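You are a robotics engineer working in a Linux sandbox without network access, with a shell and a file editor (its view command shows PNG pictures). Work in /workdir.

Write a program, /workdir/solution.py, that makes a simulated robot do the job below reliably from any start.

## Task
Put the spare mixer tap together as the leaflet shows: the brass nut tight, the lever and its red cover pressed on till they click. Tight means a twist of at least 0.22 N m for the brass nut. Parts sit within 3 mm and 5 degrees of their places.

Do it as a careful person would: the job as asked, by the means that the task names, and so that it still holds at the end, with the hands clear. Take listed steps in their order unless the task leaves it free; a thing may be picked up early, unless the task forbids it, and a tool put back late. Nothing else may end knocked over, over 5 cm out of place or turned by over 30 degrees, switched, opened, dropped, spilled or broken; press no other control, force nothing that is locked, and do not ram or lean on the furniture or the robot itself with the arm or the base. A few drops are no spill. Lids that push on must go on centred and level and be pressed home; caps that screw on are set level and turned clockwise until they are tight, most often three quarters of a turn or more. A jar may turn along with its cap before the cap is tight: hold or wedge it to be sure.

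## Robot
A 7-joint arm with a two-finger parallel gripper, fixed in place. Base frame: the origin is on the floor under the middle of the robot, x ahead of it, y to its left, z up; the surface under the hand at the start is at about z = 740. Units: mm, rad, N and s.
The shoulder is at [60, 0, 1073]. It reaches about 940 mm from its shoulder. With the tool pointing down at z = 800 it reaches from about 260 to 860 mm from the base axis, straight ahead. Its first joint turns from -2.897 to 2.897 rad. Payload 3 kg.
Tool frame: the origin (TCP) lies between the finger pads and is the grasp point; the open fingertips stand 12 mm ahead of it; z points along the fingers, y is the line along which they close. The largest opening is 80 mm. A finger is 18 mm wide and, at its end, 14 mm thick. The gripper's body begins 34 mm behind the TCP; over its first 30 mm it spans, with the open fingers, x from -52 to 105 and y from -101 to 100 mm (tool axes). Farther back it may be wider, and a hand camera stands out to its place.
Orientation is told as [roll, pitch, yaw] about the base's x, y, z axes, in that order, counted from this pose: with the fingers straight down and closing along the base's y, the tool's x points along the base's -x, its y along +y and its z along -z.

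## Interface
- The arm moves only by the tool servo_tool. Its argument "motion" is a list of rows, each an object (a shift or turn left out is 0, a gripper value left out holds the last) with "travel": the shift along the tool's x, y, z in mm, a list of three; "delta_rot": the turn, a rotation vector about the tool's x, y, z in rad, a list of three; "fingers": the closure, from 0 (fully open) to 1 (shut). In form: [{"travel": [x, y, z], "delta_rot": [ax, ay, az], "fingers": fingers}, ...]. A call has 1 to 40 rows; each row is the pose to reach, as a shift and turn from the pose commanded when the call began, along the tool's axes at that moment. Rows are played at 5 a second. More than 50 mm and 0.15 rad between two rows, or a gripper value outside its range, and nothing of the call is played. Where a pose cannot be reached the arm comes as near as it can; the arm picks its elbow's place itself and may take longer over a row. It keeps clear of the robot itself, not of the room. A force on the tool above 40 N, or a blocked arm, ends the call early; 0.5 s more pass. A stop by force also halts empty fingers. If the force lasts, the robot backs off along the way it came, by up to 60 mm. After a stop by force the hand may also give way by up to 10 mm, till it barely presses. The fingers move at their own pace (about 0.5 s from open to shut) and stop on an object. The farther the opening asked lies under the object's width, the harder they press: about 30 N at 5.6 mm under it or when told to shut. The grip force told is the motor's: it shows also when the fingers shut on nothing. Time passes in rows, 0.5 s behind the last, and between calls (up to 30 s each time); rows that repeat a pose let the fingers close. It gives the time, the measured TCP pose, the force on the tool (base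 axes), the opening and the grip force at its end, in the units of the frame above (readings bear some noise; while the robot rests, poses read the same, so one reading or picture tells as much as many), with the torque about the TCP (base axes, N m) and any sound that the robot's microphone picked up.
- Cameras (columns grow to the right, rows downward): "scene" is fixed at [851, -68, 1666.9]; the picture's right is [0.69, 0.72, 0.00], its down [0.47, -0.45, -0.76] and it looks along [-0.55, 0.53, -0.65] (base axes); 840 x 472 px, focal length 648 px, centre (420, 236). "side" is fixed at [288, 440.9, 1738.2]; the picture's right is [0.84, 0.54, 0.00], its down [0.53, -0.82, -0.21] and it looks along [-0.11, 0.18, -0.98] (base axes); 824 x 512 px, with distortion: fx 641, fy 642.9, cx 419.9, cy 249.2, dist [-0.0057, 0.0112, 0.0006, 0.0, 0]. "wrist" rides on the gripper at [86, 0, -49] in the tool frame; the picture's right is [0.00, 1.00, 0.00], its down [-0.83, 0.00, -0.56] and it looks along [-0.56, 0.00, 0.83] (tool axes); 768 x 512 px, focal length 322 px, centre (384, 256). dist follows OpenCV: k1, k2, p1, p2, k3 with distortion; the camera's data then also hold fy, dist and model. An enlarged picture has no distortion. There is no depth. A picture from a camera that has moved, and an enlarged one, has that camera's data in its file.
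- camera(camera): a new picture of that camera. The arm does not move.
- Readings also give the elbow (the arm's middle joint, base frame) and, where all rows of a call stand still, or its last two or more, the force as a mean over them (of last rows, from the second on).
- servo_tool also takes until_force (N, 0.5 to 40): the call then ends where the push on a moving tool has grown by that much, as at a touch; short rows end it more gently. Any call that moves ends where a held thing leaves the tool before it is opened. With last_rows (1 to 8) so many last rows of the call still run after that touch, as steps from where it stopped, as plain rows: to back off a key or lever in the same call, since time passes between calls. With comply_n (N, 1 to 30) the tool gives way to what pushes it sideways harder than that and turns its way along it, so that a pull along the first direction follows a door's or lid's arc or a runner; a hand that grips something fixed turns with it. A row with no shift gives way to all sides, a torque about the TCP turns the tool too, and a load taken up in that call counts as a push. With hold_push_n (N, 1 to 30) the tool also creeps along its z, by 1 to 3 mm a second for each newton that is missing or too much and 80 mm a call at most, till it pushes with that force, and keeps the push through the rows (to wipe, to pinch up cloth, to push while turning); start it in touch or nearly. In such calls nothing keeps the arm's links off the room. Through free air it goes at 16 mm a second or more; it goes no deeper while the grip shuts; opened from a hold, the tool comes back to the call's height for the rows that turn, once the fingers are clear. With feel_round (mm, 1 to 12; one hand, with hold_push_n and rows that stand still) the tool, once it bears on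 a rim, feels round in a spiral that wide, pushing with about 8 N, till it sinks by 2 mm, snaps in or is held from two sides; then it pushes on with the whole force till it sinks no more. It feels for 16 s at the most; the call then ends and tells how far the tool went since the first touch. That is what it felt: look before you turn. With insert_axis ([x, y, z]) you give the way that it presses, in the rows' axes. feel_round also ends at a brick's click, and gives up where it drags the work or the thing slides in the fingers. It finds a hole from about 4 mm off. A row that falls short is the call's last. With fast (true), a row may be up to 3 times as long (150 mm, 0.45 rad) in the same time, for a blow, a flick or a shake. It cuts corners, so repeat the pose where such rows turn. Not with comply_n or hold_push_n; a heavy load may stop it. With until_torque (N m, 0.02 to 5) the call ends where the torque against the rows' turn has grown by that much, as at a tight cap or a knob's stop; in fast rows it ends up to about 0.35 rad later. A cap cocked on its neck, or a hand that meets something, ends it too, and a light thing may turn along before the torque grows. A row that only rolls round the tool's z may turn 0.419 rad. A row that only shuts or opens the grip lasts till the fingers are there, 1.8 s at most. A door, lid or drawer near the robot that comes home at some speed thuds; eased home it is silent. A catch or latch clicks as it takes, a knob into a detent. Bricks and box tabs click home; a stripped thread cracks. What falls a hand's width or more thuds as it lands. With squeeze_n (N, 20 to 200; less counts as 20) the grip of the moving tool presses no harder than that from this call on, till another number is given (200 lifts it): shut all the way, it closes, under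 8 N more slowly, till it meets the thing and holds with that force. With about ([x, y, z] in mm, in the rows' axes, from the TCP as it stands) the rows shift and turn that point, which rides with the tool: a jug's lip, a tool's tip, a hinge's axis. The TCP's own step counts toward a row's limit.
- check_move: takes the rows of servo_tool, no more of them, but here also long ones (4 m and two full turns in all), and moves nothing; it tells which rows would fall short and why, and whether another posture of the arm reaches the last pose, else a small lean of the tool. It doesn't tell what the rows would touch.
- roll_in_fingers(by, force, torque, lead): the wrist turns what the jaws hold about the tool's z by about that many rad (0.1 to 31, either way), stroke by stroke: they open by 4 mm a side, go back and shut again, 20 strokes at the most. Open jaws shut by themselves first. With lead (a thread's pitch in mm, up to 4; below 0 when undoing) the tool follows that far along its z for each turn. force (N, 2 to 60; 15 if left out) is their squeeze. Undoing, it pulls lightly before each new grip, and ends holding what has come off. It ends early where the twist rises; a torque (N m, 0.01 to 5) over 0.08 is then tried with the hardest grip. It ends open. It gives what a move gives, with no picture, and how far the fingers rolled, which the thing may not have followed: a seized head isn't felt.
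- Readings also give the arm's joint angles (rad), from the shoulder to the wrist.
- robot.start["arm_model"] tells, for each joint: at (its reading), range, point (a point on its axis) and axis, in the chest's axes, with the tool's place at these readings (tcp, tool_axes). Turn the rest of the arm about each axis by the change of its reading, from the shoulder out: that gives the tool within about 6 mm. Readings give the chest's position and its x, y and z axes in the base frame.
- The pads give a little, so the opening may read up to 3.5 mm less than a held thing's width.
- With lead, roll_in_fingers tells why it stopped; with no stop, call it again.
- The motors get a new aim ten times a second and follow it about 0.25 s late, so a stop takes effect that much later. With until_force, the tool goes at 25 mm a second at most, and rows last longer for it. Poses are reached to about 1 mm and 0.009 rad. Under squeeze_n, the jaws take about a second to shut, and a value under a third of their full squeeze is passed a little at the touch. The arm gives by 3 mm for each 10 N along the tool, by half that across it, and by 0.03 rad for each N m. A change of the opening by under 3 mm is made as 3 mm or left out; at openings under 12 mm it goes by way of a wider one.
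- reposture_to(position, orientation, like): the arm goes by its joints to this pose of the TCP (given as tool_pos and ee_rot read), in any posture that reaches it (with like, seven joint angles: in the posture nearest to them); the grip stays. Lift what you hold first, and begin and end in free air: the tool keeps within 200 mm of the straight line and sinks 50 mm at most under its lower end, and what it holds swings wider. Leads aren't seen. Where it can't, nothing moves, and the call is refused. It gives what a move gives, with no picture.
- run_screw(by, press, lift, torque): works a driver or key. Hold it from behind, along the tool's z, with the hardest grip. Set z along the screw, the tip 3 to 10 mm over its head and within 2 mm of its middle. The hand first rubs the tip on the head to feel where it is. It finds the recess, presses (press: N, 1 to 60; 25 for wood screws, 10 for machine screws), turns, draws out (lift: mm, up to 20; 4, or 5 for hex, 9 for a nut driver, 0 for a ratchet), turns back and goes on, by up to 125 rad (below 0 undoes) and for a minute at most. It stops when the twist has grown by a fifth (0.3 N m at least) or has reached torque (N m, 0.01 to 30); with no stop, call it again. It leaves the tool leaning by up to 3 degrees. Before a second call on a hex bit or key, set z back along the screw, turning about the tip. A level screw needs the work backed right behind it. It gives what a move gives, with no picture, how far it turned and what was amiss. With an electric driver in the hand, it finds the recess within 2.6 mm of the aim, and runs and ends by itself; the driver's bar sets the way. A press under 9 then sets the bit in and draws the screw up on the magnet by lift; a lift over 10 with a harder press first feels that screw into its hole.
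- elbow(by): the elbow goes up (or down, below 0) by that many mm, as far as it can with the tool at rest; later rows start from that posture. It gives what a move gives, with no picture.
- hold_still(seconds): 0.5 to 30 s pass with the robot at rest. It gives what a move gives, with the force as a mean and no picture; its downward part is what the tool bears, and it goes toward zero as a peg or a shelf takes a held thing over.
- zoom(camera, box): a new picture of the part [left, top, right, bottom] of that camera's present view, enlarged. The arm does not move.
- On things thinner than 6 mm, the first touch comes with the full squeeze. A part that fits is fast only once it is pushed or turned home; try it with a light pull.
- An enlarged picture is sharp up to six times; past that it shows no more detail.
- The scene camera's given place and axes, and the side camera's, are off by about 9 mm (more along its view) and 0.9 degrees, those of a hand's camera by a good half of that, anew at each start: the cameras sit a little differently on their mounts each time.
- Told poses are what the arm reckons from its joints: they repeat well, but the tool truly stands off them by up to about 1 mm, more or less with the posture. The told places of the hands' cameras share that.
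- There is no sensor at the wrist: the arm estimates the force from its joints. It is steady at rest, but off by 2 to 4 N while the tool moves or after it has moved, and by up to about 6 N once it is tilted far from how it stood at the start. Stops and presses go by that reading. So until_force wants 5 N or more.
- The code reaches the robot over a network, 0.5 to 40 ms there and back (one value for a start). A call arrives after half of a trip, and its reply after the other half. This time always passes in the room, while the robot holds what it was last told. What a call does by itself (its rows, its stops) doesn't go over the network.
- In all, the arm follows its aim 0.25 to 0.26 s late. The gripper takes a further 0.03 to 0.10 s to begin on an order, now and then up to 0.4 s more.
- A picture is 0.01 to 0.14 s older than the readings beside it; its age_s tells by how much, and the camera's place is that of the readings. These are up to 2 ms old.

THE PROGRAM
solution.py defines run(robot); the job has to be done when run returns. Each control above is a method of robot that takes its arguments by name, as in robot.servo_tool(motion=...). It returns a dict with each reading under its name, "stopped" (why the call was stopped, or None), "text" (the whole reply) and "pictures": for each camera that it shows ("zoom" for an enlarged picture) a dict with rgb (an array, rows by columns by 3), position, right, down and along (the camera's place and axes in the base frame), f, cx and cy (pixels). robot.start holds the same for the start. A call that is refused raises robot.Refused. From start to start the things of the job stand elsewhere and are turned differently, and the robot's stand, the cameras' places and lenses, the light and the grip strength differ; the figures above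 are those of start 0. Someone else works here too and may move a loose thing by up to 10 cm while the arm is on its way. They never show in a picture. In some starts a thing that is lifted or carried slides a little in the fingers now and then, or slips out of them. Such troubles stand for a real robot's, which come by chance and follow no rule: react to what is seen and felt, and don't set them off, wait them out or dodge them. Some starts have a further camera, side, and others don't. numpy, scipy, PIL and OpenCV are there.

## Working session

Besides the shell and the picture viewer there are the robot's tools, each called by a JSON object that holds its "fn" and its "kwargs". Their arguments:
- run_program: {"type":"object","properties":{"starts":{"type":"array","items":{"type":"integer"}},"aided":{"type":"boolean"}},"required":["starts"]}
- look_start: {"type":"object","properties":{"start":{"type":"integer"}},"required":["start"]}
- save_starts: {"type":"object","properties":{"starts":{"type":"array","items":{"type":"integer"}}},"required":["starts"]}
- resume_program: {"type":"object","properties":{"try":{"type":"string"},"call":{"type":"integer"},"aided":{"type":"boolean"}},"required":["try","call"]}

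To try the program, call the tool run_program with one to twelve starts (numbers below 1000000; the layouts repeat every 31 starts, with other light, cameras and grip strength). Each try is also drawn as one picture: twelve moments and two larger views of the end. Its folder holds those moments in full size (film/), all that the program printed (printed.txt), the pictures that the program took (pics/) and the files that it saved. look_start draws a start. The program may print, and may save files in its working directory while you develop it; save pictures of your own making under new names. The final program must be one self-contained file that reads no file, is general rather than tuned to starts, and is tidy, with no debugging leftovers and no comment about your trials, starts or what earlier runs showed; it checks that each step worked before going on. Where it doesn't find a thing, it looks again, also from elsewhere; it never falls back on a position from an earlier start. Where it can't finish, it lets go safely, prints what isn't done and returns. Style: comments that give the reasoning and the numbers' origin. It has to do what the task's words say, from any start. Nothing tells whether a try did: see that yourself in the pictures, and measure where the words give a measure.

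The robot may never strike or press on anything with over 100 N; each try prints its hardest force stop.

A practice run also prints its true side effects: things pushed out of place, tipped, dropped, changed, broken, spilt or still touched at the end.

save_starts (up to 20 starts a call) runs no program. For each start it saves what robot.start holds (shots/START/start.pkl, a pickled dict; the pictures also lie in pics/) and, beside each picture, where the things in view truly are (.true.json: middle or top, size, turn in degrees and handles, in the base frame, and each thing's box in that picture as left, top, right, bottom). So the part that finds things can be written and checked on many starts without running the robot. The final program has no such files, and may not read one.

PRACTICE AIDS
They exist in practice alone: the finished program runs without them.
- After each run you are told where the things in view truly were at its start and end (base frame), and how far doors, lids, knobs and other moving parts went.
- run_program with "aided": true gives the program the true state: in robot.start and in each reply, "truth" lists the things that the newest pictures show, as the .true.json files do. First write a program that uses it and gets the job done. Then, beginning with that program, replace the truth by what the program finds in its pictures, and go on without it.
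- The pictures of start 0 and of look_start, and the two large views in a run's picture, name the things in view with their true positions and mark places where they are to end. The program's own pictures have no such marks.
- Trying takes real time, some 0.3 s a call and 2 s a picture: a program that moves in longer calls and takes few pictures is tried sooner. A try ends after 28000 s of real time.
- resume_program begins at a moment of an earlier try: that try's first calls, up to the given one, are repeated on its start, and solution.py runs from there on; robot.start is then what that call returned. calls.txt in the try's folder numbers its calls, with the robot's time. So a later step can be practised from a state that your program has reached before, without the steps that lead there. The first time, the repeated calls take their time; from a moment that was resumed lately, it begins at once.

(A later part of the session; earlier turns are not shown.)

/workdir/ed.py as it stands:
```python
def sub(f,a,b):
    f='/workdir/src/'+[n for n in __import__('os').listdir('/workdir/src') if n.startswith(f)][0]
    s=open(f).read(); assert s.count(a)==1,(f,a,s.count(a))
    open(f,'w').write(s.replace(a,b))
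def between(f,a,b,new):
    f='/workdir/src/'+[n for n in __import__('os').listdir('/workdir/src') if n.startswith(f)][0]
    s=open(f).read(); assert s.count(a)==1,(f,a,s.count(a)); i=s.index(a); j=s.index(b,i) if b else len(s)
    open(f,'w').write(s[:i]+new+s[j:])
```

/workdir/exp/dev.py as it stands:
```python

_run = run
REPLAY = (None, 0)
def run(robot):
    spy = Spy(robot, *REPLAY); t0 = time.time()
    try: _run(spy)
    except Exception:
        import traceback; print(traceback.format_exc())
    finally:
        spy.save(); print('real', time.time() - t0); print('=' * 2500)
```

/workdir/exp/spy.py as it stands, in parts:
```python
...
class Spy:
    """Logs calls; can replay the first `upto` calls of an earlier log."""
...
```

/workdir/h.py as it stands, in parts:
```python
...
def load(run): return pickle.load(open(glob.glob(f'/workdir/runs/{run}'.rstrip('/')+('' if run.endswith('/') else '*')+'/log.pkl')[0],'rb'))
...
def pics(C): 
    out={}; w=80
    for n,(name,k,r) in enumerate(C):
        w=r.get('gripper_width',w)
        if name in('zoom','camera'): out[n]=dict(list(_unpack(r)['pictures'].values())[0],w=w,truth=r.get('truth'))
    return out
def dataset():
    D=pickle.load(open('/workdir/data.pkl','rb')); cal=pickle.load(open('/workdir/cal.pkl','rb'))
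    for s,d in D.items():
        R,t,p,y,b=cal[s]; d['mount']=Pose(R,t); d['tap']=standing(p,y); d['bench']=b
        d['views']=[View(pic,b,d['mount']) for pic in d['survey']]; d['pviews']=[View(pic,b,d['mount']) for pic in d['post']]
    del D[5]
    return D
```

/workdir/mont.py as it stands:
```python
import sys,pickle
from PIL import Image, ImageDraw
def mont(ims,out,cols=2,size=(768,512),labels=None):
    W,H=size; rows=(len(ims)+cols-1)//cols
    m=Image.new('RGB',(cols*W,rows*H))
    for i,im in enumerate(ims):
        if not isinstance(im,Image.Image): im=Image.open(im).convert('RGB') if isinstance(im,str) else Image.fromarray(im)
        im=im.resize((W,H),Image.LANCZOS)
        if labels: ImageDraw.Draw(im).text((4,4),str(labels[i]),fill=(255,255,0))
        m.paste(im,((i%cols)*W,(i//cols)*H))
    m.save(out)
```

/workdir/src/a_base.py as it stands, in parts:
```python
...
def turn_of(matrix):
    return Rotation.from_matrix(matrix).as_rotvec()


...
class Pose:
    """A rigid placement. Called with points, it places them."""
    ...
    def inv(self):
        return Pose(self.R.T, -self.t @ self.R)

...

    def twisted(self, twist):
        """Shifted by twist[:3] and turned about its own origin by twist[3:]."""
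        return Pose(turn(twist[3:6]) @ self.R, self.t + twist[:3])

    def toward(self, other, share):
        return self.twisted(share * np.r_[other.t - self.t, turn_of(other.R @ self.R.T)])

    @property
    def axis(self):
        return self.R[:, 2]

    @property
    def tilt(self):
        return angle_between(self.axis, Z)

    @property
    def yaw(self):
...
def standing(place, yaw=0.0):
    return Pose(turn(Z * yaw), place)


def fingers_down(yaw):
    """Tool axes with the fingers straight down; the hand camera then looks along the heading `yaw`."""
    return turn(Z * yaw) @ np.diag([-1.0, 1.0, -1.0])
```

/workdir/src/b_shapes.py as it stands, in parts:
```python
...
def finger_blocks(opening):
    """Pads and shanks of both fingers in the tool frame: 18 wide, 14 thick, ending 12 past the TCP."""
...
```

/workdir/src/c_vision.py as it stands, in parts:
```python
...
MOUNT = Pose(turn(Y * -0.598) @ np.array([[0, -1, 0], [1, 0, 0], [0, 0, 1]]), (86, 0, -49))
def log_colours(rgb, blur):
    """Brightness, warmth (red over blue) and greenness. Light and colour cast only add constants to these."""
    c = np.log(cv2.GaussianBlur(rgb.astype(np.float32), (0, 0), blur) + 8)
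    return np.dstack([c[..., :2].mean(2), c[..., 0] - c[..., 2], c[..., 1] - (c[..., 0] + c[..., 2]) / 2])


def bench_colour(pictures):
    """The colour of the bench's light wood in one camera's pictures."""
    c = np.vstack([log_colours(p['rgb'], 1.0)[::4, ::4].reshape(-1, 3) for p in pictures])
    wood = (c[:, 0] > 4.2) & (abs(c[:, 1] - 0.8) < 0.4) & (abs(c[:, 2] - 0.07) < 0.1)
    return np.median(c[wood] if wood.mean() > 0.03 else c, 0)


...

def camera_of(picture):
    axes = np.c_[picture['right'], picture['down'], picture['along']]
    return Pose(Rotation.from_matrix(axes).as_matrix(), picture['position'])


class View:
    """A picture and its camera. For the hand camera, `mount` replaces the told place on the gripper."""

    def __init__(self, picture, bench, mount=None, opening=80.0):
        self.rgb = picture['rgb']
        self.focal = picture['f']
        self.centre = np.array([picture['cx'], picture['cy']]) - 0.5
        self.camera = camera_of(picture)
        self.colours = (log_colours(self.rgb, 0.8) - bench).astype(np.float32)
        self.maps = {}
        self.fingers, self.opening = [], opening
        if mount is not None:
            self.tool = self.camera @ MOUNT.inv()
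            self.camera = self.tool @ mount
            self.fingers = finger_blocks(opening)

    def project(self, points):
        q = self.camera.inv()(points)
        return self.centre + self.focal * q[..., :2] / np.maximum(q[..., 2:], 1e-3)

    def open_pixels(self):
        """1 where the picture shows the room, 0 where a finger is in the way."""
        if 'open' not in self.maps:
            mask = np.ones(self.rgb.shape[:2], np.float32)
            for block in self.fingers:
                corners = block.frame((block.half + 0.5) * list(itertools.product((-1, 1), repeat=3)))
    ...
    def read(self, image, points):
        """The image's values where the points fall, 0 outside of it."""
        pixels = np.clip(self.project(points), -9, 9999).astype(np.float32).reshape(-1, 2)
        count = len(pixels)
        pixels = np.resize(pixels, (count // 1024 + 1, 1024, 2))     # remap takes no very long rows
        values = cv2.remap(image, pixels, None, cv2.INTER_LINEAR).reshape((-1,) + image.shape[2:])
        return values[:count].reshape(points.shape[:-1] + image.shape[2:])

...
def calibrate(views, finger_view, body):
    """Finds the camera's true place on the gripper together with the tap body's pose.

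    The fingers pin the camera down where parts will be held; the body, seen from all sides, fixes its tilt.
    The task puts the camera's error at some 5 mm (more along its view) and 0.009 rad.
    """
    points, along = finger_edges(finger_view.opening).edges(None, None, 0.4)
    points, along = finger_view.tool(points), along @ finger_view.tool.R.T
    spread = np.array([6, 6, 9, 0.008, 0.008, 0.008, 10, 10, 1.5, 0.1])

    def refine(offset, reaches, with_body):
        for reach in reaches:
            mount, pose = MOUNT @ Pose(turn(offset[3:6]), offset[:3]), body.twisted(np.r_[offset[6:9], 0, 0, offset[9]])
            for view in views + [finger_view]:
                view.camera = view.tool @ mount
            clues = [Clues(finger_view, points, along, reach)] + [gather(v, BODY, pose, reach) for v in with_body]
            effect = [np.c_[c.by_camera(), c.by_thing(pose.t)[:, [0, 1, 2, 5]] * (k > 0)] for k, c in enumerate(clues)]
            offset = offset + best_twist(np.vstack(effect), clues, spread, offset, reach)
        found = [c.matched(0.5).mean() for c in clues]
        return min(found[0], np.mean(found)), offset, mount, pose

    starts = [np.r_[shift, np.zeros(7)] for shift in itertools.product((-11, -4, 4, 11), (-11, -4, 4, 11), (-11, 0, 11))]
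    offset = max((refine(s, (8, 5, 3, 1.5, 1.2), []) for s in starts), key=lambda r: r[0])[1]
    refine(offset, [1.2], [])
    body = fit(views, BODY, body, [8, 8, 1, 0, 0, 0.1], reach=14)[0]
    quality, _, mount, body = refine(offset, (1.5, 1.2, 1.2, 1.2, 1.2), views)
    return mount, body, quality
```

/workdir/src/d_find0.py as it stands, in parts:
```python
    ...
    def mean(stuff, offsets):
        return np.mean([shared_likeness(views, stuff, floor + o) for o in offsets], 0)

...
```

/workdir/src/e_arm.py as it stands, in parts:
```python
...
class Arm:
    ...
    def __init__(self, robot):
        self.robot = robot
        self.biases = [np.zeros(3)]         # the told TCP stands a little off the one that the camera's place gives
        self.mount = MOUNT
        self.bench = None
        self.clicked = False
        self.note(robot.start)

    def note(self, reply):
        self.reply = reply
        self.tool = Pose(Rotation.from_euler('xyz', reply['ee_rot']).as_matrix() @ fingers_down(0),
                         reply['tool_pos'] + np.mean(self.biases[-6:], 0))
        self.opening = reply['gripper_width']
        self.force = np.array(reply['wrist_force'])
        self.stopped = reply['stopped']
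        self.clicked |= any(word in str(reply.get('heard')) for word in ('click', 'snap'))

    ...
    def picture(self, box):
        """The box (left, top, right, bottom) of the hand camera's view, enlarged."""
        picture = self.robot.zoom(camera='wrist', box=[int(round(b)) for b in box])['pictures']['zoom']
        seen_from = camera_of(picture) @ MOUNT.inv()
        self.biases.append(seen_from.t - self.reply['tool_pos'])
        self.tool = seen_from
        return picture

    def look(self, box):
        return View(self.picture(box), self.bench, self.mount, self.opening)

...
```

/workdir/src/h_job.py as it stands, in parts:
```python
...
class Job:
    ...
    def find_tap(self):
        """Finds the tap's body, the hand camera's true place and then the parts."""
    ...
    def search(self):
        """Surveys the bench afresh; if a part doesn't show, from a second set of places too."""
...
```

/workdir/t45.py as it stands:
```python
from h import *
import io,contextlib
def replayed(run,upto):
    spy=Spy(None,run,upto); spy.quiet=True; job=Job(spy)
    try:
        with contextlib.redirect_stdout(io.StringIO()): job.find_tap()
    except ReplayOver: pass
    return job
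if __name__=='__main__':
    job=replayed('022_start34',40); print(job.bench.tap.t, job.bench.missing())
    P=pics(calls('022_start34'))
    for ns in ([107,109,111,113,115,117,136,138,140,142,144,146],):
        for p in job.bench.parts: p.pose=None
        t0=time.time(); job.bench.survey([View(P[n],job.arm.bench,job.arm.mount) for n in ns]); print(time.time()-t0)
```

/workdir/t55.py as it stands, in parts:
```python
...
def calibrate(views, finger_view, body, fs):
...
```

```bash
cd /workdir; export OMP_NUM_THREADS=1; cat > t56.py <<'E'
from h import *
seen=set()
for d in sorted(glob.glob('runs/01[35]*')+glob.glob('runs/02[1-47]*')):
    s=int(d.split('start')[1])
    if s in seen or not os.path.exists(d+'/log.pkl'): continue
    seen.add(s)
    C=pickle.load(open(d+'/log.pkl','rb')); B=[];Rr=[];W=[]; last=C[0][2]
    for name,k,r in C:
        if name=='zoom':
            T=Pose(Rotation.from_euler('xyz', last['ee_rot']).as_matrix() @ fingers_down(0),last['tool_pos'])
            c=camera_of(r['pictures']['zoom']); m=T.inv()@c; B.append(m.t-MOUNT.t); Rr.append(turn_of(m.R@MOUNT.R.T)*1000); W.append((c@MOUNT.inv()).t-T.t)
        elif 'tool_pos' in r: last=r
    B,Rr,W=map(np.array,(B,Rr,W))
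    print(s,len(B),'tool',B.mean(0).round(1),B.std(0).round(1),'base',W.mean(0).round(1),W.std(0).round(1),'rot',Rr.mean(0).round(1),Rr.std(0).round(1))
E
python t56.py
```

```text
12 47 tool [-0.   0.7  0.2] [0.4 0.5 0.2] base [-1.   0.1 -0.2] [0.2 0.2 0.1] rot [-0.4  0.2 -0.9] [1.  0.8 0.6]
13 15 tool [0.5 0.  0.1] [0.4 0.4 0.1] base [-0.5 -0.6 -0.2] [0.1 0.2 0.1] rot [0.2 1.  0.1] [0.5 0.8 0.6]
2 42 tool [0.  0.8 0.2] [0.6 0.6 0.2] base [-1.1 -0.  -0.2] [0.2 0.1 0.2] rot [ 0.6  0.6 -0.2] [0.7 0.7 0.7]
5 0 tool nan nan base nan nan rot nan nan
7 39 tool [0.1 0.5 0.1] [0.5 0.5 0.2] base [-0.8  0.2 -0.2] [0.2 0.2 0.2] rot [0.  0.7 1. ] [0.6 0.6 0.7]
8 47 tool [-0.6  0.5  0.2] [0.6 0.6 0.2] base [-0.5  1.  -0.3] [0.2 0.1 0.1] rot [-0.2  1.2 -0.3] [0.7 0.6 0.5]
35 38 tool [0.2 0.7 0.2] [0.6 0.6 0.2] base [-0.4  1.1 -0.2] [0.2 0.2 0.2] rot [-1.   0.7  1.3] [1.  0.9 0.6]
41 49 tool [ 0.1 -0.4  0.2] [0.4 0.6 0.2] base [ 0.7 -0.3 -0.2] [0.2 0.1 0.2] rot [ 0.7  0.6 -1.6] [0.9 1.  0.7]
42 56 tool [-0.3 -0.7  0.2] [0.5 0.4 0.2] base [ 0.9 -0.5 -0.3] [0.1 0.1 0.1] rot [-0.4  1.8  0.7] [0.8 0.9 0.5]
45 43 tool [0.1 0.8 0.1] [0.6 0.4 0.2] base [-0.3  1.1 -0.1] [0.1 0.2 0.2] rot [-0.5  0.3 -1. ] [0.7 0.7 0.4]
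37 24 tool [-0.1 -0.7  0.2] [0.7 0.7 0.2] base [ 1.1  0.  -0.3] [0.2 0.1 0.1] rot [-0.3  1.1 -0.1] [0.9 0.8 0.6]
46 11 tool [-0.6 -0.2  0.3] [0.7 0.6 0.2] base [ 0.9  0.6 -0.3] [0.1 0.1 0.2] rot [ 0.5  1.2 -1.2] [1.1 0.7 0.4]
34 564 tool [-0.5 -0.4  0.1] [0.3 0.4 0.2] base [ 0.4 -0.7 -0.2] [0.2 0.2 0.2] rot [-1.2  0.8  0.8] [0.8 1.  0.6]
15 39 tool [0.9 0.  0.1] [0.6 0.6 0.2] base [-0.8 -1.  -0.2] [0.2 0.1 0.2] rot [0.9 0.1 1.3] [0.8 1.1 0.6]
6 40 tool [-0.1 -0.6  0.2] [0.6 0.5 0.2] base [ 1.1  0.1 -0.2] [0.2 0.2 0.1] rot [0.5 0.6 1.3] [0.8 1.  0.7]
62 41 tool [-0.2 -0.4  0.2] [0.6 0.4 0.2] base [ 0.9  0.3 -0.2] [0.2 0.2 0.2] rot [0.5 0.8 1.5] [0.8 0.6 0.6]
63 45 tool [ 0.4 -0.7  0.1] [0.5 0.7 0.2] base [ 1.  -0.7 -0.2] [0.2 0.2 0.1] rot [0.4 1.2 0.6] [0.7 0.6 0.6]
65 51 tool [0.2 0.6 0.1] [0.7 0.4 0.1] base [-0.3  0.9 -0.2] [0.2 0.2 0.1] rot [0.3 1.5 1.1] [1.  0.8 0.5]
66 38 tool [ 0.6 -0.1  0.1] [0.4 0.5 0.1] base [-0.8 -0.3 -0.1] [0.1 0.2 0.1] rot [ 0.2  0.4 -0.3] [0.6 0.8 0.5]
9 49 tool [-0.5 -0.5  0.1] [0.6 0.5 0.2] base [ 0.9  0.6 -0.1] [0.2 0.1 0.2] rot [ 0.9  0.3 -0.1] [0.8 1.1 0.7]
100 40 tool [0.1 0.6 0.1] [0.6 0.8 0.2] base [-1.1  0.4 -0.3] [0.2 0.2 0.2] rot [ 0.2  1.7 -0.7] [1.2 1.2 0.7]
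101 38 tool [-0.2 -0.8  0.1] [0.5 0.4 0.2] base [ 1.   0.  -0.2] [0.1 0.1 0.2] rot [-0.7  0.9  0.2] [0.7 0.8 0.7]
102 39 tool [0.1 0.7 0.1] [0.7 0.7 0.2] base [-1.3 -0.2 -0.3] [0.2 0.2 0.2] rot [-0.6  1.8 -1.9] [1.  1.2 0.5]
103 193 tool [0.3 0.9 0.2] [0.6 0.6 0.2] base [-1.3 -0.1 -0.2] [0.2 0.2 0.2] rot [-0.   0.3 -2.1] [0.7 0.8 0.6]
93 34 tool [-3.4  0.8  5. ] [0.8 0.6 0.2] base [-1.3  2.1 -5.1] [2.1 1.6 0.2] rot [ 0.2  0.8 -1.6] [0.6 0.9 0.7]
94 41 tool [-0.6  0.1  0.1] [0.4 0.5 0.2] base [-0.   0.8 -0.1] [0.2 0.2 0.1] rot [-0.2  0.3  0.1] [0.8 0.6 0.6]
95 43 tool [ 1.2 -0.7  0.6] [0.5 0.7 0.2] base [ 1.  -1.2 -0.7] [0.5 0.4 0.2] rot [ 0.8  1.3 -0.8] [1.  0.8 0.6]
96 39 tool [0.8 0.1 0.2] [0.6 0.7 0.2] base [-1.2  0.1 -0.2] [0.2 0.1 0.2] rot [0.8 0.1 0.1] [0.7 1.1 0.6]
97 77 tool [-0.3  0.9  0.1] [0.6 0.5 0.2] base [ 0.4  0.9 -0.2] [0.2 0.2 0.2] rot [0.6 1.1 2. ] [0.7 0.8 0.7]
98 40 tool [-0.6 -0.5  0.2] [0.7 0.4 0.2] base [ 0.6  0.8 -0.2] [0.1 0.2 0.2] rot [-0.4  1.  -1. ] [0.8 0.7 0.7]
99 193 tool [0.5 0.7 0.2] [0.7 0.4 0.2] base [-1.1 -0.6 -0.3] [0.2 0.2 0.2] rot [ 0.4  1.5 -0.5] [0.8 0.7 0.6]
104 52 tool [ 0.6 -0.3  0.1] [0.4 0.5 0.2] base [-0.1 -1.  -0.2] [0.2 0.2 0.2] rot [1.2 0.6 0.6] [0.8 0.9 0.7]
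105 53 tool [0.1 0.6 0.2] [0.5 0.4 0.2] base [-0.8 -0.  -0.2] [0.1 0.1 0.2] rot [-0.4  1.1  1.1] [0.7 0.8 0.6]
107 51 tool [ 0.3 -0.6  0.1] [0.3 0.4 0.2] base [-0.4 -0.8 -0.2] [0.2 0.2 0.1] rot [0.  0.8 0.9] [0.7 0.7 0.7]
108 50 tool [-0.6 -0.6  0.2] [0.7 0.5 0.2] base [ 1.1 -0.1 -0.2] [0.2 0.2 0.2] rot [-0.6  1.  -0.3] [0.7 0.7 0.7]
124 118 tool [-0.7 -0.2  0.1] [0.6 0.5 0.2] base [ 0.4  0.8 -0.3] [0.2 0.2 0.2] rot [-1.2  2.1 -0.1] [1.1 1.8 0.6]
125 46 tool [-0.8 -0.2  0.2] [0.6 0.6 0.2] base [ 0.4  1.1 -0.2] [0.2 0.2 0.2] rot [-1.   0.5  1. ] [1.  1.  0.5]
126 46 tool [ 0.  -0.6  0.1] [0.5 0.5 0.2] base [ 1.  -0.1 -0.2] [0.1 0.1 0.2] rot [0.  0.7 0.5] [0.6 0.6 0.6]
127 44 tool [-0.6 -0.2  0.2] [0.6 0.5 0.2] base [ 0.8 -0.3 -0.3] [0.2 0.2 0.1] rot [ 0.4  1.1 -0.5] [0.8 0.6 0.8]/workdir/t56.py:14: RuntimeWarning: Mean of empty slice.
  print(s,len(B),'tool',B.mean(0).round(1),B.std(0).round(1),'base',W.mean(0).round(1),W.std(0).round(1),'rot',Rr.mean(0).round(1),Rr.std(0).round(1))
numpy/_core/_methods.py:144: RuntimeWarning: invalid value encountered in scalar divide
  ret = ret.dtype.type(ret / rcount)
numpy/_core/_methods.py:222: RuntimeWarning: Degrees of freedom <= 0 for slice
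  ret = _var(a, axis=axis, dtype=dtype, out=out, ddof=ddof,
numpy/_core/_methods.py:180: RuntimeWarning: invalid value encountered in divide
  arrmean = um.true_divide(arrmean, div, out=arrmean,
numpy/_core/_methods.py:214: RuntimeWarning: invalid value encountered in scalar divide
  ret = ret.dtype.type(ret / rcount)
```

```bash
cd /workdir; export OMP_NUM_THREADS=1; cat > /tmp/e.py <<'E'
import sys; sys.path.insert(0,'/workdir')
from ed import *
between('c',"def camera_of(picture):","    def project(",'''class View:
    """A picture and its camera. The hand camera's picture comes with the tool's pose and the camera's `mount`."""

    def __init__(self, picture, bench, mount=None, opening=80.0):
        self.rgb = picture['rgb']
        self.focal = picture['f']
        self.centre = np.array([picture['cx'], picture['cy']]) - 0.5
        self.colours = (log_colours(self.rgb, 0.8) - bench).astype(np.float32)
        self.maps = {}
        self.fingers, self.opening = [], opening
        if mount is None:
            self.camera = Pose(np.c_[picture['right'], picture['down'], picture['along']], picture['position'])
        else:
            self.tool = picture['tool']
            self.camera = self.tool @ mount
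            self.fingers = finger_blocks(opening)

''')
sub('c',"(1.5, 1.2, 1.2, 1.2, 1.2), views)","(2, 1.5, 1.2, 1.2, 1.2), views)")
sub('e',"        self.biases = [np.zeros(3)]         # the told TCP stands a little off the one that the camera's place gives\n","")
sub('e',"""        self.tool = Pose(Rotation.from_euler('xyz', reply['ee_rot']).as_matrix() @ fingers_down(0),
                         reply['tool_pos'] + np.mean(self.biases[-6:], 0))
""","""        self.tool = Pose(Rotation.from_euler('xyz', reply['ee_rot']).as_matrix() @ fingers_down(0), reply['tool_pos'])
""")
between('e',"        picture = self.robot.zoom(","    def look(self, box):",'''        reply = self.robot.zoom(camera='wrist', box=[int(round(b)) for b in box])
        return dict(reply['pictures']['zoom'], tool=self.tool)

''')
between('a',"    def toward(self","    @property\n    def axis","")
E
python /tmp/e.py
python - <<'E'
s=open('h.py').read()
s=s.replace("""        w=r.get('gripper_width',w)
""","""        w=r.get('gripper_width',w)
        if 'tool_pos' in r: T=Pose(Rotation.from_euler('xyz', r['ee_rot']).as_matrix() @ fingers_down(0),r['tool_pos'])
""").replace("w=w,truth=","w=w,tool=T,truth=")
s=s.replace("def dataset():\n","def camera_of(p): return Pose(Rotation.from_matrix(np.c_[p['right'],p['down'],p['along']]).as_matrix(),p['position'])\ndef dataset():\n")
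s=s.replace("        d['views']=","        for pic in d['survey']+d['post']: pic['tool']=camera_of(pic)@MOUNT.inv()\n        d['views']=")
open('h.py','w').write(s)
E
cat > t57.py <<'E'
from h import *
import re
seen=set(); L=[]
for d in sorted(glob.glob('runs/015*')+glob.glob('runs/02[347]*'))[::-1]:
    s=int(d.split('start')[1])
    if s in seen or not os.path.exists(d+'/log.pkl'): continue
    seen.add(s); L.append((s,d))
for s,d in L[int(sys.argv[1])::2]:
    m=re.search(r'^TAP \[(.*?)\] (\S+)',open(d+'/printed.txt').read(),re.M)
    if not m: continue
    C=pickle.load(open(d+'/log.pkl','rb'))[:45]; P=pics(C); ns=sorted(P)[:10]
    t=np.array(m.group(1).split(),float); t[2]=740
    bench=bench_colour([P[n] for n in ns[:6]]); V=[View(P[n],bench,MOUNT,P[n]['w']) for n in ns[6:]]
    mo,tap,q=calibrate(V[:3],V[3],standing(t+[2,-2,0],float(m.group(2))+.02))
    y0=round(tap.yaw/(np.pi/4))*np.pi/4
    print(s,'%.2f'%q,(MOUNT.inv()@mo).t.round(1),tap.t.round(1),'%.2f'%np.degrees(tap.yaw-y0),flush=True)
E
(python t57.py 0 > /tmp/o1 & python t57.py 1 > /tmp/o2; wait); paste /tmp/o1 /tmp/o2
cat > t58.py <<'E'
from t45 import *
import resource,tracemalloc
spy=Spy(None,sys.argv[1],22); spy.old=spy.old[:24]; spy.quiet=True; job=Job(spy)
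tracemalloc.start(); t0=time.time()
ts=job.take_stock
def f(p):
    print('before survey',tracemalloc.get_traced_memory()[1]/1e6,time.time()-t0); tracemalloc.reset_peak(); ts(p); print('survey',tracemalloc.get_traced_memory()[1]/1e6,time.time()-t0)
job.take_stock=f
job.find_tap(); print(resource.getrusage(0).ru_maxrss/1e3)
E
python t58.py 027_start108 | grep -v -E 'miss|FOUND'
```

```text
99 0.81 [-4.7 -4.5  4.9] [230.4 618.2 740.4] 0.02	93 0.81 [ -0.2   4.1 -12.2] [230.1 618.1 740.4] -0.03
127 0.81 [-4.1  6.2 -0.8] [ 617.8 -130.5  740.3] 0.13	126 0.84 [-0.2  5.4 11.8] [180.2 668.3 740.6] -0.05
125 0.79 [-1.2  2.2  7.6] [179.2 617.2 740.3] -0.10	124 0.78 [ -0.   -1.4 -10.1] [230.  618.  740.1] 0.29
108 0.82 [-2.1 -1.1 -0.4] [564.7 379.2 740.1] -0.16	107 0.79 [-1.9 -3.5  3.2] [617.7 -30.  740.4] 0.38
105 0.79 [ 4.2  1.7 -2.1] [180.1 617.9 740.4] -0.20	104 0.78 [-4.   3.4 -5.4] [528.8 416.1 740.4] -0.07
103 0.81 [ 2.7 -2.2 -3.6] [280.2 668.  740.5] -0.13	98 0.83 [-4.3  0.6  3.4] [230.1 618.4 740.5] -0.18
97 0.80 [-4.1 -1.9  2.5] [668.3  19.9 740.3] -0.09	96 0.83 [ 1.1 -2.2  2.8] [ 618.6 -129.6  740.6] 0.02
95 0.80 [0.6 6.8 1.1] [180.  667.8 740. ] 0.34	94 0.82 [ 2.1  5.6 10.9] [179.5 618.  740. ] -0.01
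5 0.76 [ -1.5  -5.2 -12.4] [229.7 617.8 740. ] 0.40	102 0.79 [-2.8  1.3  3.8] [229.4 617.9 739.7] -0.02
101 0.80 [ 1.5 -5.4  3.6] [178.7 668.3 740. ] 0.18	100 0.82 [ 1.9 -5.9 -1.7] [458.2 486.  740.2] 0.29
9 0.75 [-0.4  0.3 12.8] [230.1 618.8 739.6] 0.55	66 0.81 [ 5.4 -0.7 -0.2] [668.7  20.  740.5] 0.07
65 0.81 [-5.5  6.2 -0.6] [ 617.7 -129.4  740.1] -0.30	63 0.79 [-0.4 -1.4 -4.7] [180.3 617.9 740.5] -0.02
62 0.80 [-0.1  3.  -4.3] [229.6 617.7 739.2] 0.05	6 0.81 [ 0.5 -0.6 -2.1] [229.6 619.  740.9] -0.05
45 0.78 [-5.  -1.9 -7.3] [618.6 -30.  740.9] 0.50	41 0.77 [ 2.3  3.  20.1] [278.6 669.1 740.8] -0.03
15 0.84 [-0.6  0.7  3. ] [564.1 380.5 740.1] 0.20	42 0.83 [0.  3.1 3.1] [529.3 415.6 740.5] -0.07
35 0.82 [-4.   2.1  0.7] [668.   19.4 740.3] 0.01	13 0.80 [1.2 0.5 1.8] [458.5 486.2 740.2] -0.01
TAP [564.74 379.22 740.06] -0.788231826596097 0.8219809716197998 [-2.14 -1.1  -0.4 ]
before survey 121.188088 6.3346168994903564
survey 287.326795 24.893901109695435
450.412
```

```bash
cd /workdir && ls && wc -l src/*.py && cat mk.sh && cat lg.sh
```

```text
bak
cal.pkl
data.pkl
dev.py
ed.py
exp
h.py
he0.npy
he9.npy
lg.sh
m8.pkl
mk.sh
mkcal.py
mkdata.py
mont.py
pics
refine.py
runs
shots
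solution.py
src
start0
t1.py
t10.py
t11.py
t12.py
t13.py
t14.py
t15.py
t16.py
t17.py
t18.py
t19.py
t2.py
t20.py
t21.py
t22.py
t23.py
t24.py
t25.py
t26.py
t27.py
t28.py
t29.py
t3.py
t30.py
t31.py
t32.py
t33.py
t34.py
t35.py
t36.py
t37.py
t38.py
t39.py
t4.py
t40.py
t41.py
t42.py
t43.py
t44.py
t45.py
t46.py
t47.py
t48.py
t49.py
t5.py
t50.py
t51.py
t52.py
t53.py
t54.py
t55.py
t56.py
t57.py
t58.py
t6.py
t7.py
t8.py
t9.py
tab.py
   119 src/a_base.py
   250 src/b_shapes.py
   296 src/c_vision.py
    24 src/d_find0.py
   171 src/e_arm.py
   335 src/f_find.py
   251 src/g_plan.py
   525 src/h_job.py
  1971 total
cat src/[a-h]_*.py exp/spy.py exp/dev.py > solution.py; python -c "import ast;ast.parse(open('solution.py').read())"
# usage: lg.sh RUN  -> compact log
for d in runs/$1*; do echo "#### $d"; grep -E '^===== |WAYS|PINCH|AGAIN|HELD|SEAT|TROUBLE|TAP|TWIST|roll_in|Stopped|put together|Error|REFUSED|leant|blocked|left the tool|heard|feel_round|reposture|limit at' $d/printed.txt | python -c "
import sys,re
for l in sys.stdin:
    l=l.rstrip()
    if l.startswith(('AGAIN','SEAT','HELD')):
        t=l.split(']')[-1].split(); e=float(t[0]); v=[abs(float(x)) for x in re.findall(r'\[([^\]]*)\]',l)[1 if l[0]=='A' else 0].split()]
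        if e<.45 and re.search(r' 2 \[',l) or e>(.44 if 'spout' in l else .66) and max(v)<(3 if l[0]=='A' else 1.3) and not re.search(r' 2 \[',l): continue
    if l.startswith('=====') and 'mount' in l: print('=',l.split()[1],end=' '); continue
    if l.startswith('  ['): l=l.split(']')[0]+'] '+re.split(r' w[0-9.]+/[0-9.]+ ',l)[-1].replace('the twist at the wrist rose to the torque asked for','TW').replace('stopped in row','s')
    if l.startswith('TAP'): l='TAP q='+l.split(']')[1].split()[1][:4]
    if l.startswith('TWIST'): print('tw%.2f(z%.2f)'%(float(l.split()[1]),float(l.split()[2])),end=' '); continue
    print(l[:170])
"; done
```

```bash
cd /workdir && cat src/a_base.py src/b_shapes.py
```

```text
"""Puts the spare mixer tap together as its leaflet shows.

All measuring is done with the hand camera. Colours tell roughly where a part is; the edges of a model of
the part then tell its pose to a fraction of a millimetre. Lengths are in mm, angles in rad, forces in N.
"""
import copy
import functools
import heapq
import itertools
from collections import namedtuple

import cv2
import numpy as np
from scipy.ndimage import gaussian_filter1d, maximum_filter
from scipy.spatial import cKDTree
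from scipy.spatial.transform import Rotation
from scipy.stats import norm, qmc

TABLE = 740.0                       # height of the bench, as the task gives it
X, Y, Z = np.eye(3)


class Trouble(Exception):
    """A step did not work out; the text says what."""


class Stuck(Exception):
    """A step did not work out, and trying it again would do no good."""


# ---------------------------------------------------------------------------------------------- geometry

def unit(v):
    v = np.asarray(v, float)
    return v / (np.linalg.norm(v, axis=-1, keepdims=True) + 1e-12)


def turn(vector):
    return Rotation.from_rotvec(vector).as_matrix()


def turn_of(matrix):
    return Rotation.from_matrix(matrix).as_rotvec()


def heading(v):
    return float(np.arctan2(v[1], v[0]))


def level(angle):
    return np.array([np.cos(angle), np.sin(angle), 0.0])


def wrap(angle):
    return (angle + np.pi) % (2 * np.pi) - np.pi


def angle_between(a, b):
    return float(np.arccos(np.clip(unit(a) @ unit(b), -1, 1)))


def turn_onto(a, b):
    """The smallest turn that takes direction a to direction b."""
    axis = np.cross(a, b)
    if np.linalg.norm(axis) < 1e-9:
        axis = np.cross(a, X if abs(unit(a)[0]) < 0.9 else Y)
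    return turn(unit(axis) * angle_between(a, b))


def ramp(value, low, high):
    return np.clip((value - low) / (high - low), 0, 1)


class Pose:
    """A rigid placement. Called with points, it places them."""

    def __init__(self, R=np.eye(3), t=(0, 0, 0)):
        self.R, self.t = np.array(R, float), np.array(t, float)

    def __call__(self, points):
        return np.asarray(points, float) @ self.R.T + self.t

    def __matmul__(self, other):
        return Pose(self.R @ other.R, self(other.t))

    def inv(self):
        return Pose(self.R.T, -self.t @ self.R)

    def shifted(self, by):
        return Pose(self.R, self.t + by)

    def at_height(self, height):
        return Pose(self.R, (*self.t[:2], height))

    def twisted(self, twist):
        """Shifted by twist[:3] and turned about its own origin by twist[3:]."""
        return Pose(turn(twist[3:6]) @ self.R, self.t + twist[:3])

    @property
    def axis(self):
        return self.R[:, 2]

    @property
    def tilt(self):
        return angle_between(self.axis, Z)

    @property
    def yaw(self):
        return heading(self.R[:, 0])


def standing(place, yaw=0.0):
    return Pose(turn(Z * yaw), place)


def fingers_down(yaw):
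    """Tool axes with the fingers straight down; the hand camera then looks along the heading `yaw`."""
    return turn(Z * yaw) @ np.diag([-1.0, 1.0, -1.0])


# ------------------------------------------------------------------------------------------------ shapes

class Turned:
    """A solid of revolution.

    `outline` runs (radius, height) from the bottom outward, up and back in. `rims` are the indices of the
    corners that show as a crisp circle.
    """
    CELL = 0.25

    def __init__(self, outline, stuff, rims=(), at=(0, 0, 0), axis=Z):
        self.outline, self.stuff, self.rims = np.array(outline, float), stuff, rims
        self.frame = Pose(turn_onto(Z, axis), at)
        self.low = self.outline[:, 1].min()
        cells = (self.outline - [0, self.low]) / self.CELL
        self.section = np.zeros(np.ceil(cells.max(0)[::-1]).astype(int) + 2, np.uint8)
        cv2.fillPoly(self.section, [np.round(cells).astype(np.int32)], 1)
        self.section = cv2.erode(self.section, None)        # so that a grazing line of sight passes

    def faces(self):
        """Each piece of the outline with its outward normal, as (radial, axial)."""
        for a, b in zip(self.outline, np.roll(self.outline, -1, 0)):
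            if a[0] + b[0] > 0:
                yield a, b, unit([b[1] - a[1], a[0] - b[0]])

    def holds(self, points):
        q = self.frame.inv()(points)
        col = np.round(np.hypot(q[..., 0], q[..., 1]) / self.CELL).astype(int)
        row = np.round((q[..., 2] - self.low) / self.CELL).astype(int)
        rows, cols = self.section.shape
        return (row >= 0) & (self.section[np.clip(row, 0, rows - 1), np.minimum(col, cols - 1)] > 0)

    def skin(self, step):
        points, normals = [], []
        for a, b, n in self.faces():
            count = max(1, round(np.linalg.norm(b - a) / step))
            for r, h in a + np.outer((np.arange(count) + 0.5) / count, b - a):
                out = ring(max(6, round(2 * np.pi * r / step)))
                points.append(r * out + h * Z)
                normals.append(n[0] * out + n[1] * Z)
        return self.frame(np.vstack(points)), np.vstack(normals) @ self.frame.R.T

    def edges(self, eye, up, step):
        """Points on the edges that a camera at `eye` may see, and the edges' directions there."""
        eye, up = self.frame.inv()(eye), up @ self.frame.R
        points, along = [np.zeros((0, 3))], [np.zeros((0, 3))]
        for r, h in self.outline[list(self.rims)]:
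            out = ring(max(16, round(2 * np.pi * r / step)))
            points.append(r * out + h * Z)
            along.append(np.cross(Z, out))
        for a, b, n in self.faces():
            length = np.linalg.norm(b - a)
            if n[0] < 0.9 or length < 4:
                continue
            out = ring(360)
            normals = n[0] * out + n[1] * Z
            to_eye = unit(eye - (a[0] + b[0]) / 2 * out - (a[1] + b[1]) / 2 * Z)
            facing = (normals * to_eye).sum(1)
            lines = np.sign(facing) != np.sign(np.roll(facing, 1))
            if self.stuff == 'chrome':
                # Chrome mirrors the bench below the horizon and the room above it. That border is sharper
                # than the outline. The bench's edge lies about 0.1 rad under the true horizon.
                rise = (2 * facing[:, None] * normals - to_eye) @ up + 0.1
                lines |= (np.sign(rise) != np.sign(np.roll(rise, 1))) & (facing > 0.25) & (abs(up[2]) < 0.6)
            count = max(2, round(length / step))
            profile = a + np.outer((np.arange(count) + 0.5) / count, b - a)
            for o in out[lines]:
                points.append(np.outer(profile[:, 0], o) + np.outer(profile[:, 1], Z))
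                along.append(np.tile(unit((b - a)[0] * o + (b - a)[1] * Z), (count, 1)))
        return self.frame(np.vstack(points)), np.vstack(along) @ self.frame.R.T


class Block:
    """A box between two corners. Of its edges only those round its top are taken as crisp."""

    def __init__(self, low, high, stuff, frame=Pose(), rounding=0.0):
        self.half = (np.array(high, float) - low) / 2
        self.frame = frame @ Pose(t=np.array(low) + self.half)
        self.stuff, self.rounding = stuff, rounding

    def holds(self, points):
        return (abs(self.frame.inv()(points)) < self.half - 0.3 * self.rounding).all(-1)

    def distance(self, points):
        beyond = abs(self.frame.inv()(points)) - self.half
        return np.linalg.norm(np.maximum(beyond, 0), axis=-1) + np.minimum(beyond.max(-1), 0)

    def skin(self, step):
        points, normals = [], []
        for k, side in itertools.product(range(3), (-1, 1)):
            ticks = [np.linspace(-h, h, max(2, round(2 * h / step) + 1)) for h in self.half]
            ticks[k] = [side * self.half[k]]
            points.append(np.stack(np.meshgrid(*ticks), -1).reshape(-1, 3))
            normals.append(np.tile(side * np.eye(3)[k], (len(points[-1]), 1)))
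        return self.frame(np.vstack(points)), np.vstack(normals) @ self.frame.R.T

    def edges(self, eye, up, step):
        corners = (self.half - 0.3 * self.rounding) * [[-1, -1, 1], [1, -1, 1], [1, 1, 1], [-1, 1, 1]]
        return Lines(self.frame(np.stack([corners, np.roll(corners, -1, 0)], 1))).edges(eye, up, step)


class Lines:
    """Straight edges without a body."""

    def __init__(self, ends):
        self.ends = np.array(ends, float)

    def holds(self, points):
        return np.zeros(points.shape[:-1], bool)

    def edges(self, eye, up, step):
        points, along = [], []
        for a, b in self.ends:
            count = max(2, round(np.linalg.norm(b - a) / step))
            points.append(a + np.outer((np.arange(count) + 0.5) / count, b - a))
            along.append(np.tile(unit(b - a), (count, 1)))
        return np.vstack(points), np.vstack(along)


def ring(count):
    angles = np.arange(count) * 2 * np.pi / count
    return np.c_[np.cos(angles), np.sin(angles), np.zeros(count)]


def rod(start, end, radius, stuff):
    span = np.array(end, float) - start
    length = np.linalg.norm(span)
    return Turned([(0, 0), (radius, 0), (radius, length), (0, length)], stuff, at=start, axis=span)


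def washer(inner, outer, height, stuff):
    return Turned([(inner, 0), (outer, 0), (outer, height), (inner, height)], stuff, rims=(0, 1, 2, 3))


class Shape:
    """A rigid thing made of solids, with points spread over its surface."""
    SIGHT = np.r_[0.9:12:0.9, 12:60:2.4, 60:160:5]       # where a line of sight is tested for cover

    def __init__(self, *solids, step=3.0):
        self.solids = solids
        bodies = [s for s in solids if not isinstance(s, Lines)]
        skins = [s.skin(step) for s in bodies]
        points, normals = (np.vstack(v) for v in zip(*skins))
        stuff = np.concatenate([[s.stuff] * len(p) for s, (p, _) in zip(bodies, skins)])
        bare = ~self.holds(points + 0.8 * normals)
        self.points, self.normals, self.stuff = points[bare], normals[bare], stuff[bare]
        self.middle, self.size = (self.points.min(0) + self.points.max(0)) / 2, np.ptp(self.points, axis=0)

    def holds(self, points):
        return np.any([s.holds(points) for s in self.solids], 0)

    def hides(self, points, eye):
        return self.holds(points[:, None] + unit(eye - points)[:, None] * self.SIGHT[:, None]).any(1)

    def edges(self, eye, up, step):
        points, along = (np.vstack(v) for v in zip(*[s.edges(eye, up, step) for s in self.solids]))
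        seen = ~self.hides(points, eye)
        return points[seen], along[seen]


# The kit's sizes were measured with the hand camera. Each part's origin is the middle of its bottom face,
# z is up as it sits in the tap, and the spout's pipe and the lever's handle point along -x.
PLATE_TOP, POST_TOP = 10.0, 115.0
BODY = Shape(
    Turned([(0, PLATE_TOP), (20.55, PLATE_TOP), (20.55, 100), (20.55, 113.8), (17.85, 114), (17.85, 85), (0, 85)],
           'brass', rims=(2, 3, 4)),
    Block((-50, -50, 0), (50, 50, 10.6), 'dark', rounding=0.5),
    Block((-72, -12.2, 0), (-49.5, 12.2, 1.7), 'chrome'), Block((49.5, -12.2, 0), (72, 12.2, 1.7), 'chrome'), step=4.0)

SHAPES = {
    'base seal': Shape(washer(21.3, 28.45, 5, 'black')),
    'plinth ring': Shape(Turned([(21.3, 0), (29.8, 0), (28.1, 13.7), (21.3, 13.7)], 'chrome', rims=(1, 2, 3))),
    'slip ring': Shape(washer(21.1, 28.1, 5, 'white')),
    'spout': Shape(
        Turned([(21.1, 0), (27.5, 0), (27.5, 55), (21.1, 55)], 'chrome', rims=(0, 1, 2, 3)),
        rod((-26, 0, 26), (-143, 0, 76.5), 9.8, 'chrome'), rod((-143, 0, 76.5), (-158, 0, 76), 9.8, 'chrome'),
        rod((-158, 0, 76), (-164, 0, 63), 9.8, 'chrome'), rod((-164, 0, 63), (-164, 0, 50), 9.8, 'chrome'),
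        Turned([(0, 40), (11.5, 40), (11.5, 51), (0, 51)], 'chrome', rims=(1, 2), at=(-164, 0, 0))),
    'cartridge': Shape(
        Turned([(0, 0), (16.5, 0), (17.4, 0.9), (17.4, 33.7), (0, 33.7)], 'blue', rims=(2, 3)),
        Turned([(0, 33.7), (11.55, 33.7), (11.55, 48.8), (10.5, 49.8), (0, 49.8)], 'white', rims=(1, 2)),
        Turned([(0, 49.8), (4.5, 49.8), (4.5, 66.8), (3.5, 67.8), (0, 67.8)], 'white', rims=(1, 3)), step=2.0),
    'brass nut': Shape(Turned([(21, 0), (24.85, 0), (24.85, 16), (24.2, 16.8), (12.25, 16.8), (12.25, 11.6),
                               (21, 11.6)], 'brass', rims=(0, 1, 3, 4, 5))),
    'dome cover': Shape(Turned([(26.5, 0), (28.7, 0), (28.7, 24), (27.3, 29), (24, 33), (18.5, 35.3), (12.7, 36.1),
                                (12.7, 33.8), (22, 31), (26.5, 24)], 'chrome', rims=(0, 1, 6))),
    'lever': Shape(
        Turned([(0, 0), (22, 0), (21, 22), (18, 25), (0, 25)], 'chrome', rims=(1, 2, 3)),
        Turned([(0, 25), (3.8, 25), (3.8, 30), (2.8, 31), (0, 31)], 'brass', rims=(3,)),
        Block((-80, -8.9, -6.5), (0, 8.9, 0), 'chrome', Pose(turn(Y * 0.18), (-18, 0, 20.8)), rounding=2.0), step=2.5),
    'red cover': Shape(Turned([(0, 7), (4.1, 7), (4.1, 0.5), (4.8, 0), (8.9, 0), (8.9, 9.8), (6, 13), (0, 13)], 'red',
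                              rims=(2, 4, 5, 6)), step=2.0),
}

LEAFLET = ('base seal', 'plinth ring', 'slip ring', 'spout', 'slip ring', 'cartridge', 'brass nut', 'dome cover',
           'lever', 'red cover')

# A place to grip: a cylinder by its middle, axis, half length and width. `offset` shifts it along the fingers'
# line: the rubber seal goes oval in a grip across it, so it is taken by its wall.
Hold = namedtuple('Hold', 'middle axis half width offset', defaults=(0.0,))

# How a part goes on: it is taken by its first hold with the TCP at one of `heights` over its bottom. Its bottom
# is then `over` the bench when it clears the tap, meets what guides it at `entry`, and is let go at `release`.
Recipe = namedtuple('Recipe', 'holds heights over entry release')
RECIPES = {
    'base seal': Recipe([Hold(Z * 2.5, Z, 2.5, 9, 23.9)], (14,), POST_TOP, POST_TOP, 110),
    # The hand's face lies 34 behind the TCP, so a ring can be carried only some 40 down the post.
    'plinth ring': Recipe([Hold(Z * 7, Z, 7, 58.5)], (14.5,), POST_TOP, POST_TOP, 72),
    'slip ring': Recipe([Hold(Z * 2.5, Z, 2.5, 56.2)], (9.5, 12.8), POST_TOP, POST_TOP, 77),
    'spout': Recipe([Hold(Z * 27.5, Z, 27.5, 55), Hold(np.array([-62, 0, 41.5]), unit([-117, 0, 50.5]), 24, 19.6)],
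                    (48,), POST_TOP, POST_TOP, 36),
    'cartridge': Recipe([Hold(Z * 42, Z, 8, 23.1), Hold(Z * 17, Z, 16, 34.8)], (48,), POST_TOP, POST_TOP, 83),
    'brass nut': Recipe([Hold(Z * 8, Z, 8, 49.7)], (16,), 153, 124, 107),
    'dome cover': Recipe([Hold(Z * 12, Z, 12, 57.4)], (26,), 153, 124, 94),
    'lever': Recipe([Hold(Z * 11, Z, 11, 43), Hold(Z * 28, Z, 3, 7.6)], (18,), 153, 153, 130),
    'red cover': Recipe([Hold(Z * 5, Z, 5, 17.8)], (14,), 167, 167, 157),
}
# Where each part's bottom ends up over the bench, in the leaflet's order: the sum of the heights below it.
SEATS = (12, 17, 31.8, 37, 93, 85, 106.7, 97.2, 136.4, 161.4)

# What else stands on the bench. The rings start on the board's rail, the spout at times on its two pegs.
BOARD_TOP, RAIL_TOP = 12.0, 20.0
BOARD = Shape(Block((-85, -135, 0), (85, 135, BOARD_TOP), 'dark'), Block((37, -120, BOARD_TOP), (53, 120, RAIL_TOP), 'dark'),
              Turned([(0, 12), (19, 12), (19, 52), (0, 52)], 'dark', rims=(2,), at=(-45, -90, 0)),
              Turned([(0, 12), (9, 12), (9, 52), (0, 52)], 'dark', rims=(2,), at=(-45, 74, 0)), step=5.0)
POT = Shape(Turned([(0, 0), (27.5, 0), (27.5, 95), (25, 95), (25, 4), (0, 4)], 'teal', rims=(1, 2, 3)), step=5.0)
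KNOB = Shape(Turned([(0, 0), (7, 2), (12, 9), (12, 16), (7, 23), (0, 25)], 'teal'), step=4.0)


def finger_edges(opening):
    """The crisp edges of both fingers as the hand camera sees them, in the tool frame."""
    ends = np.array([[(7.6, 1.5, 10.1), (7.6, 13, 10.1)],         # outline of the tip
                     [(8.4, 9.3, -5), (7.7, 9.6, 8.5)],           # black pad against white finger
                     [(-8.7, 0.8, -5.7), (-8.7, 7.3, -5.7)],      # far edge of the pad's back
                     [(-8.7, -0.1, -5), (-8.7, -0.1, 0)],               # far edge of the pad's face
                     [(-7.5, 8.05, -5.9), (7, 8.05, -5.9)]])        # pad's back against the finger
    ends = ends + [0, opening / 2, 0]
    return Lines(np.vstack([ends, ends * [1, -1, 1]]))


def finger_blocks(opening):
    """Pads and shanks of both fingers in the tool frame: 18 wide, 14 thick, ending 12 past the TCP."""
    blocks = []
    for side in (1, -1):
        for inner, outer, half, back, front in ((0, 14.5, 9, -7, 12), (8, 26, 10.5, -36, -7)):
            y = sorted(side * (opening / 2 + np.array([inner, outer])))
            blocks.append(Block((-half, y[0], back), (half, y[1], front), 'black'))
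    return blocks
```

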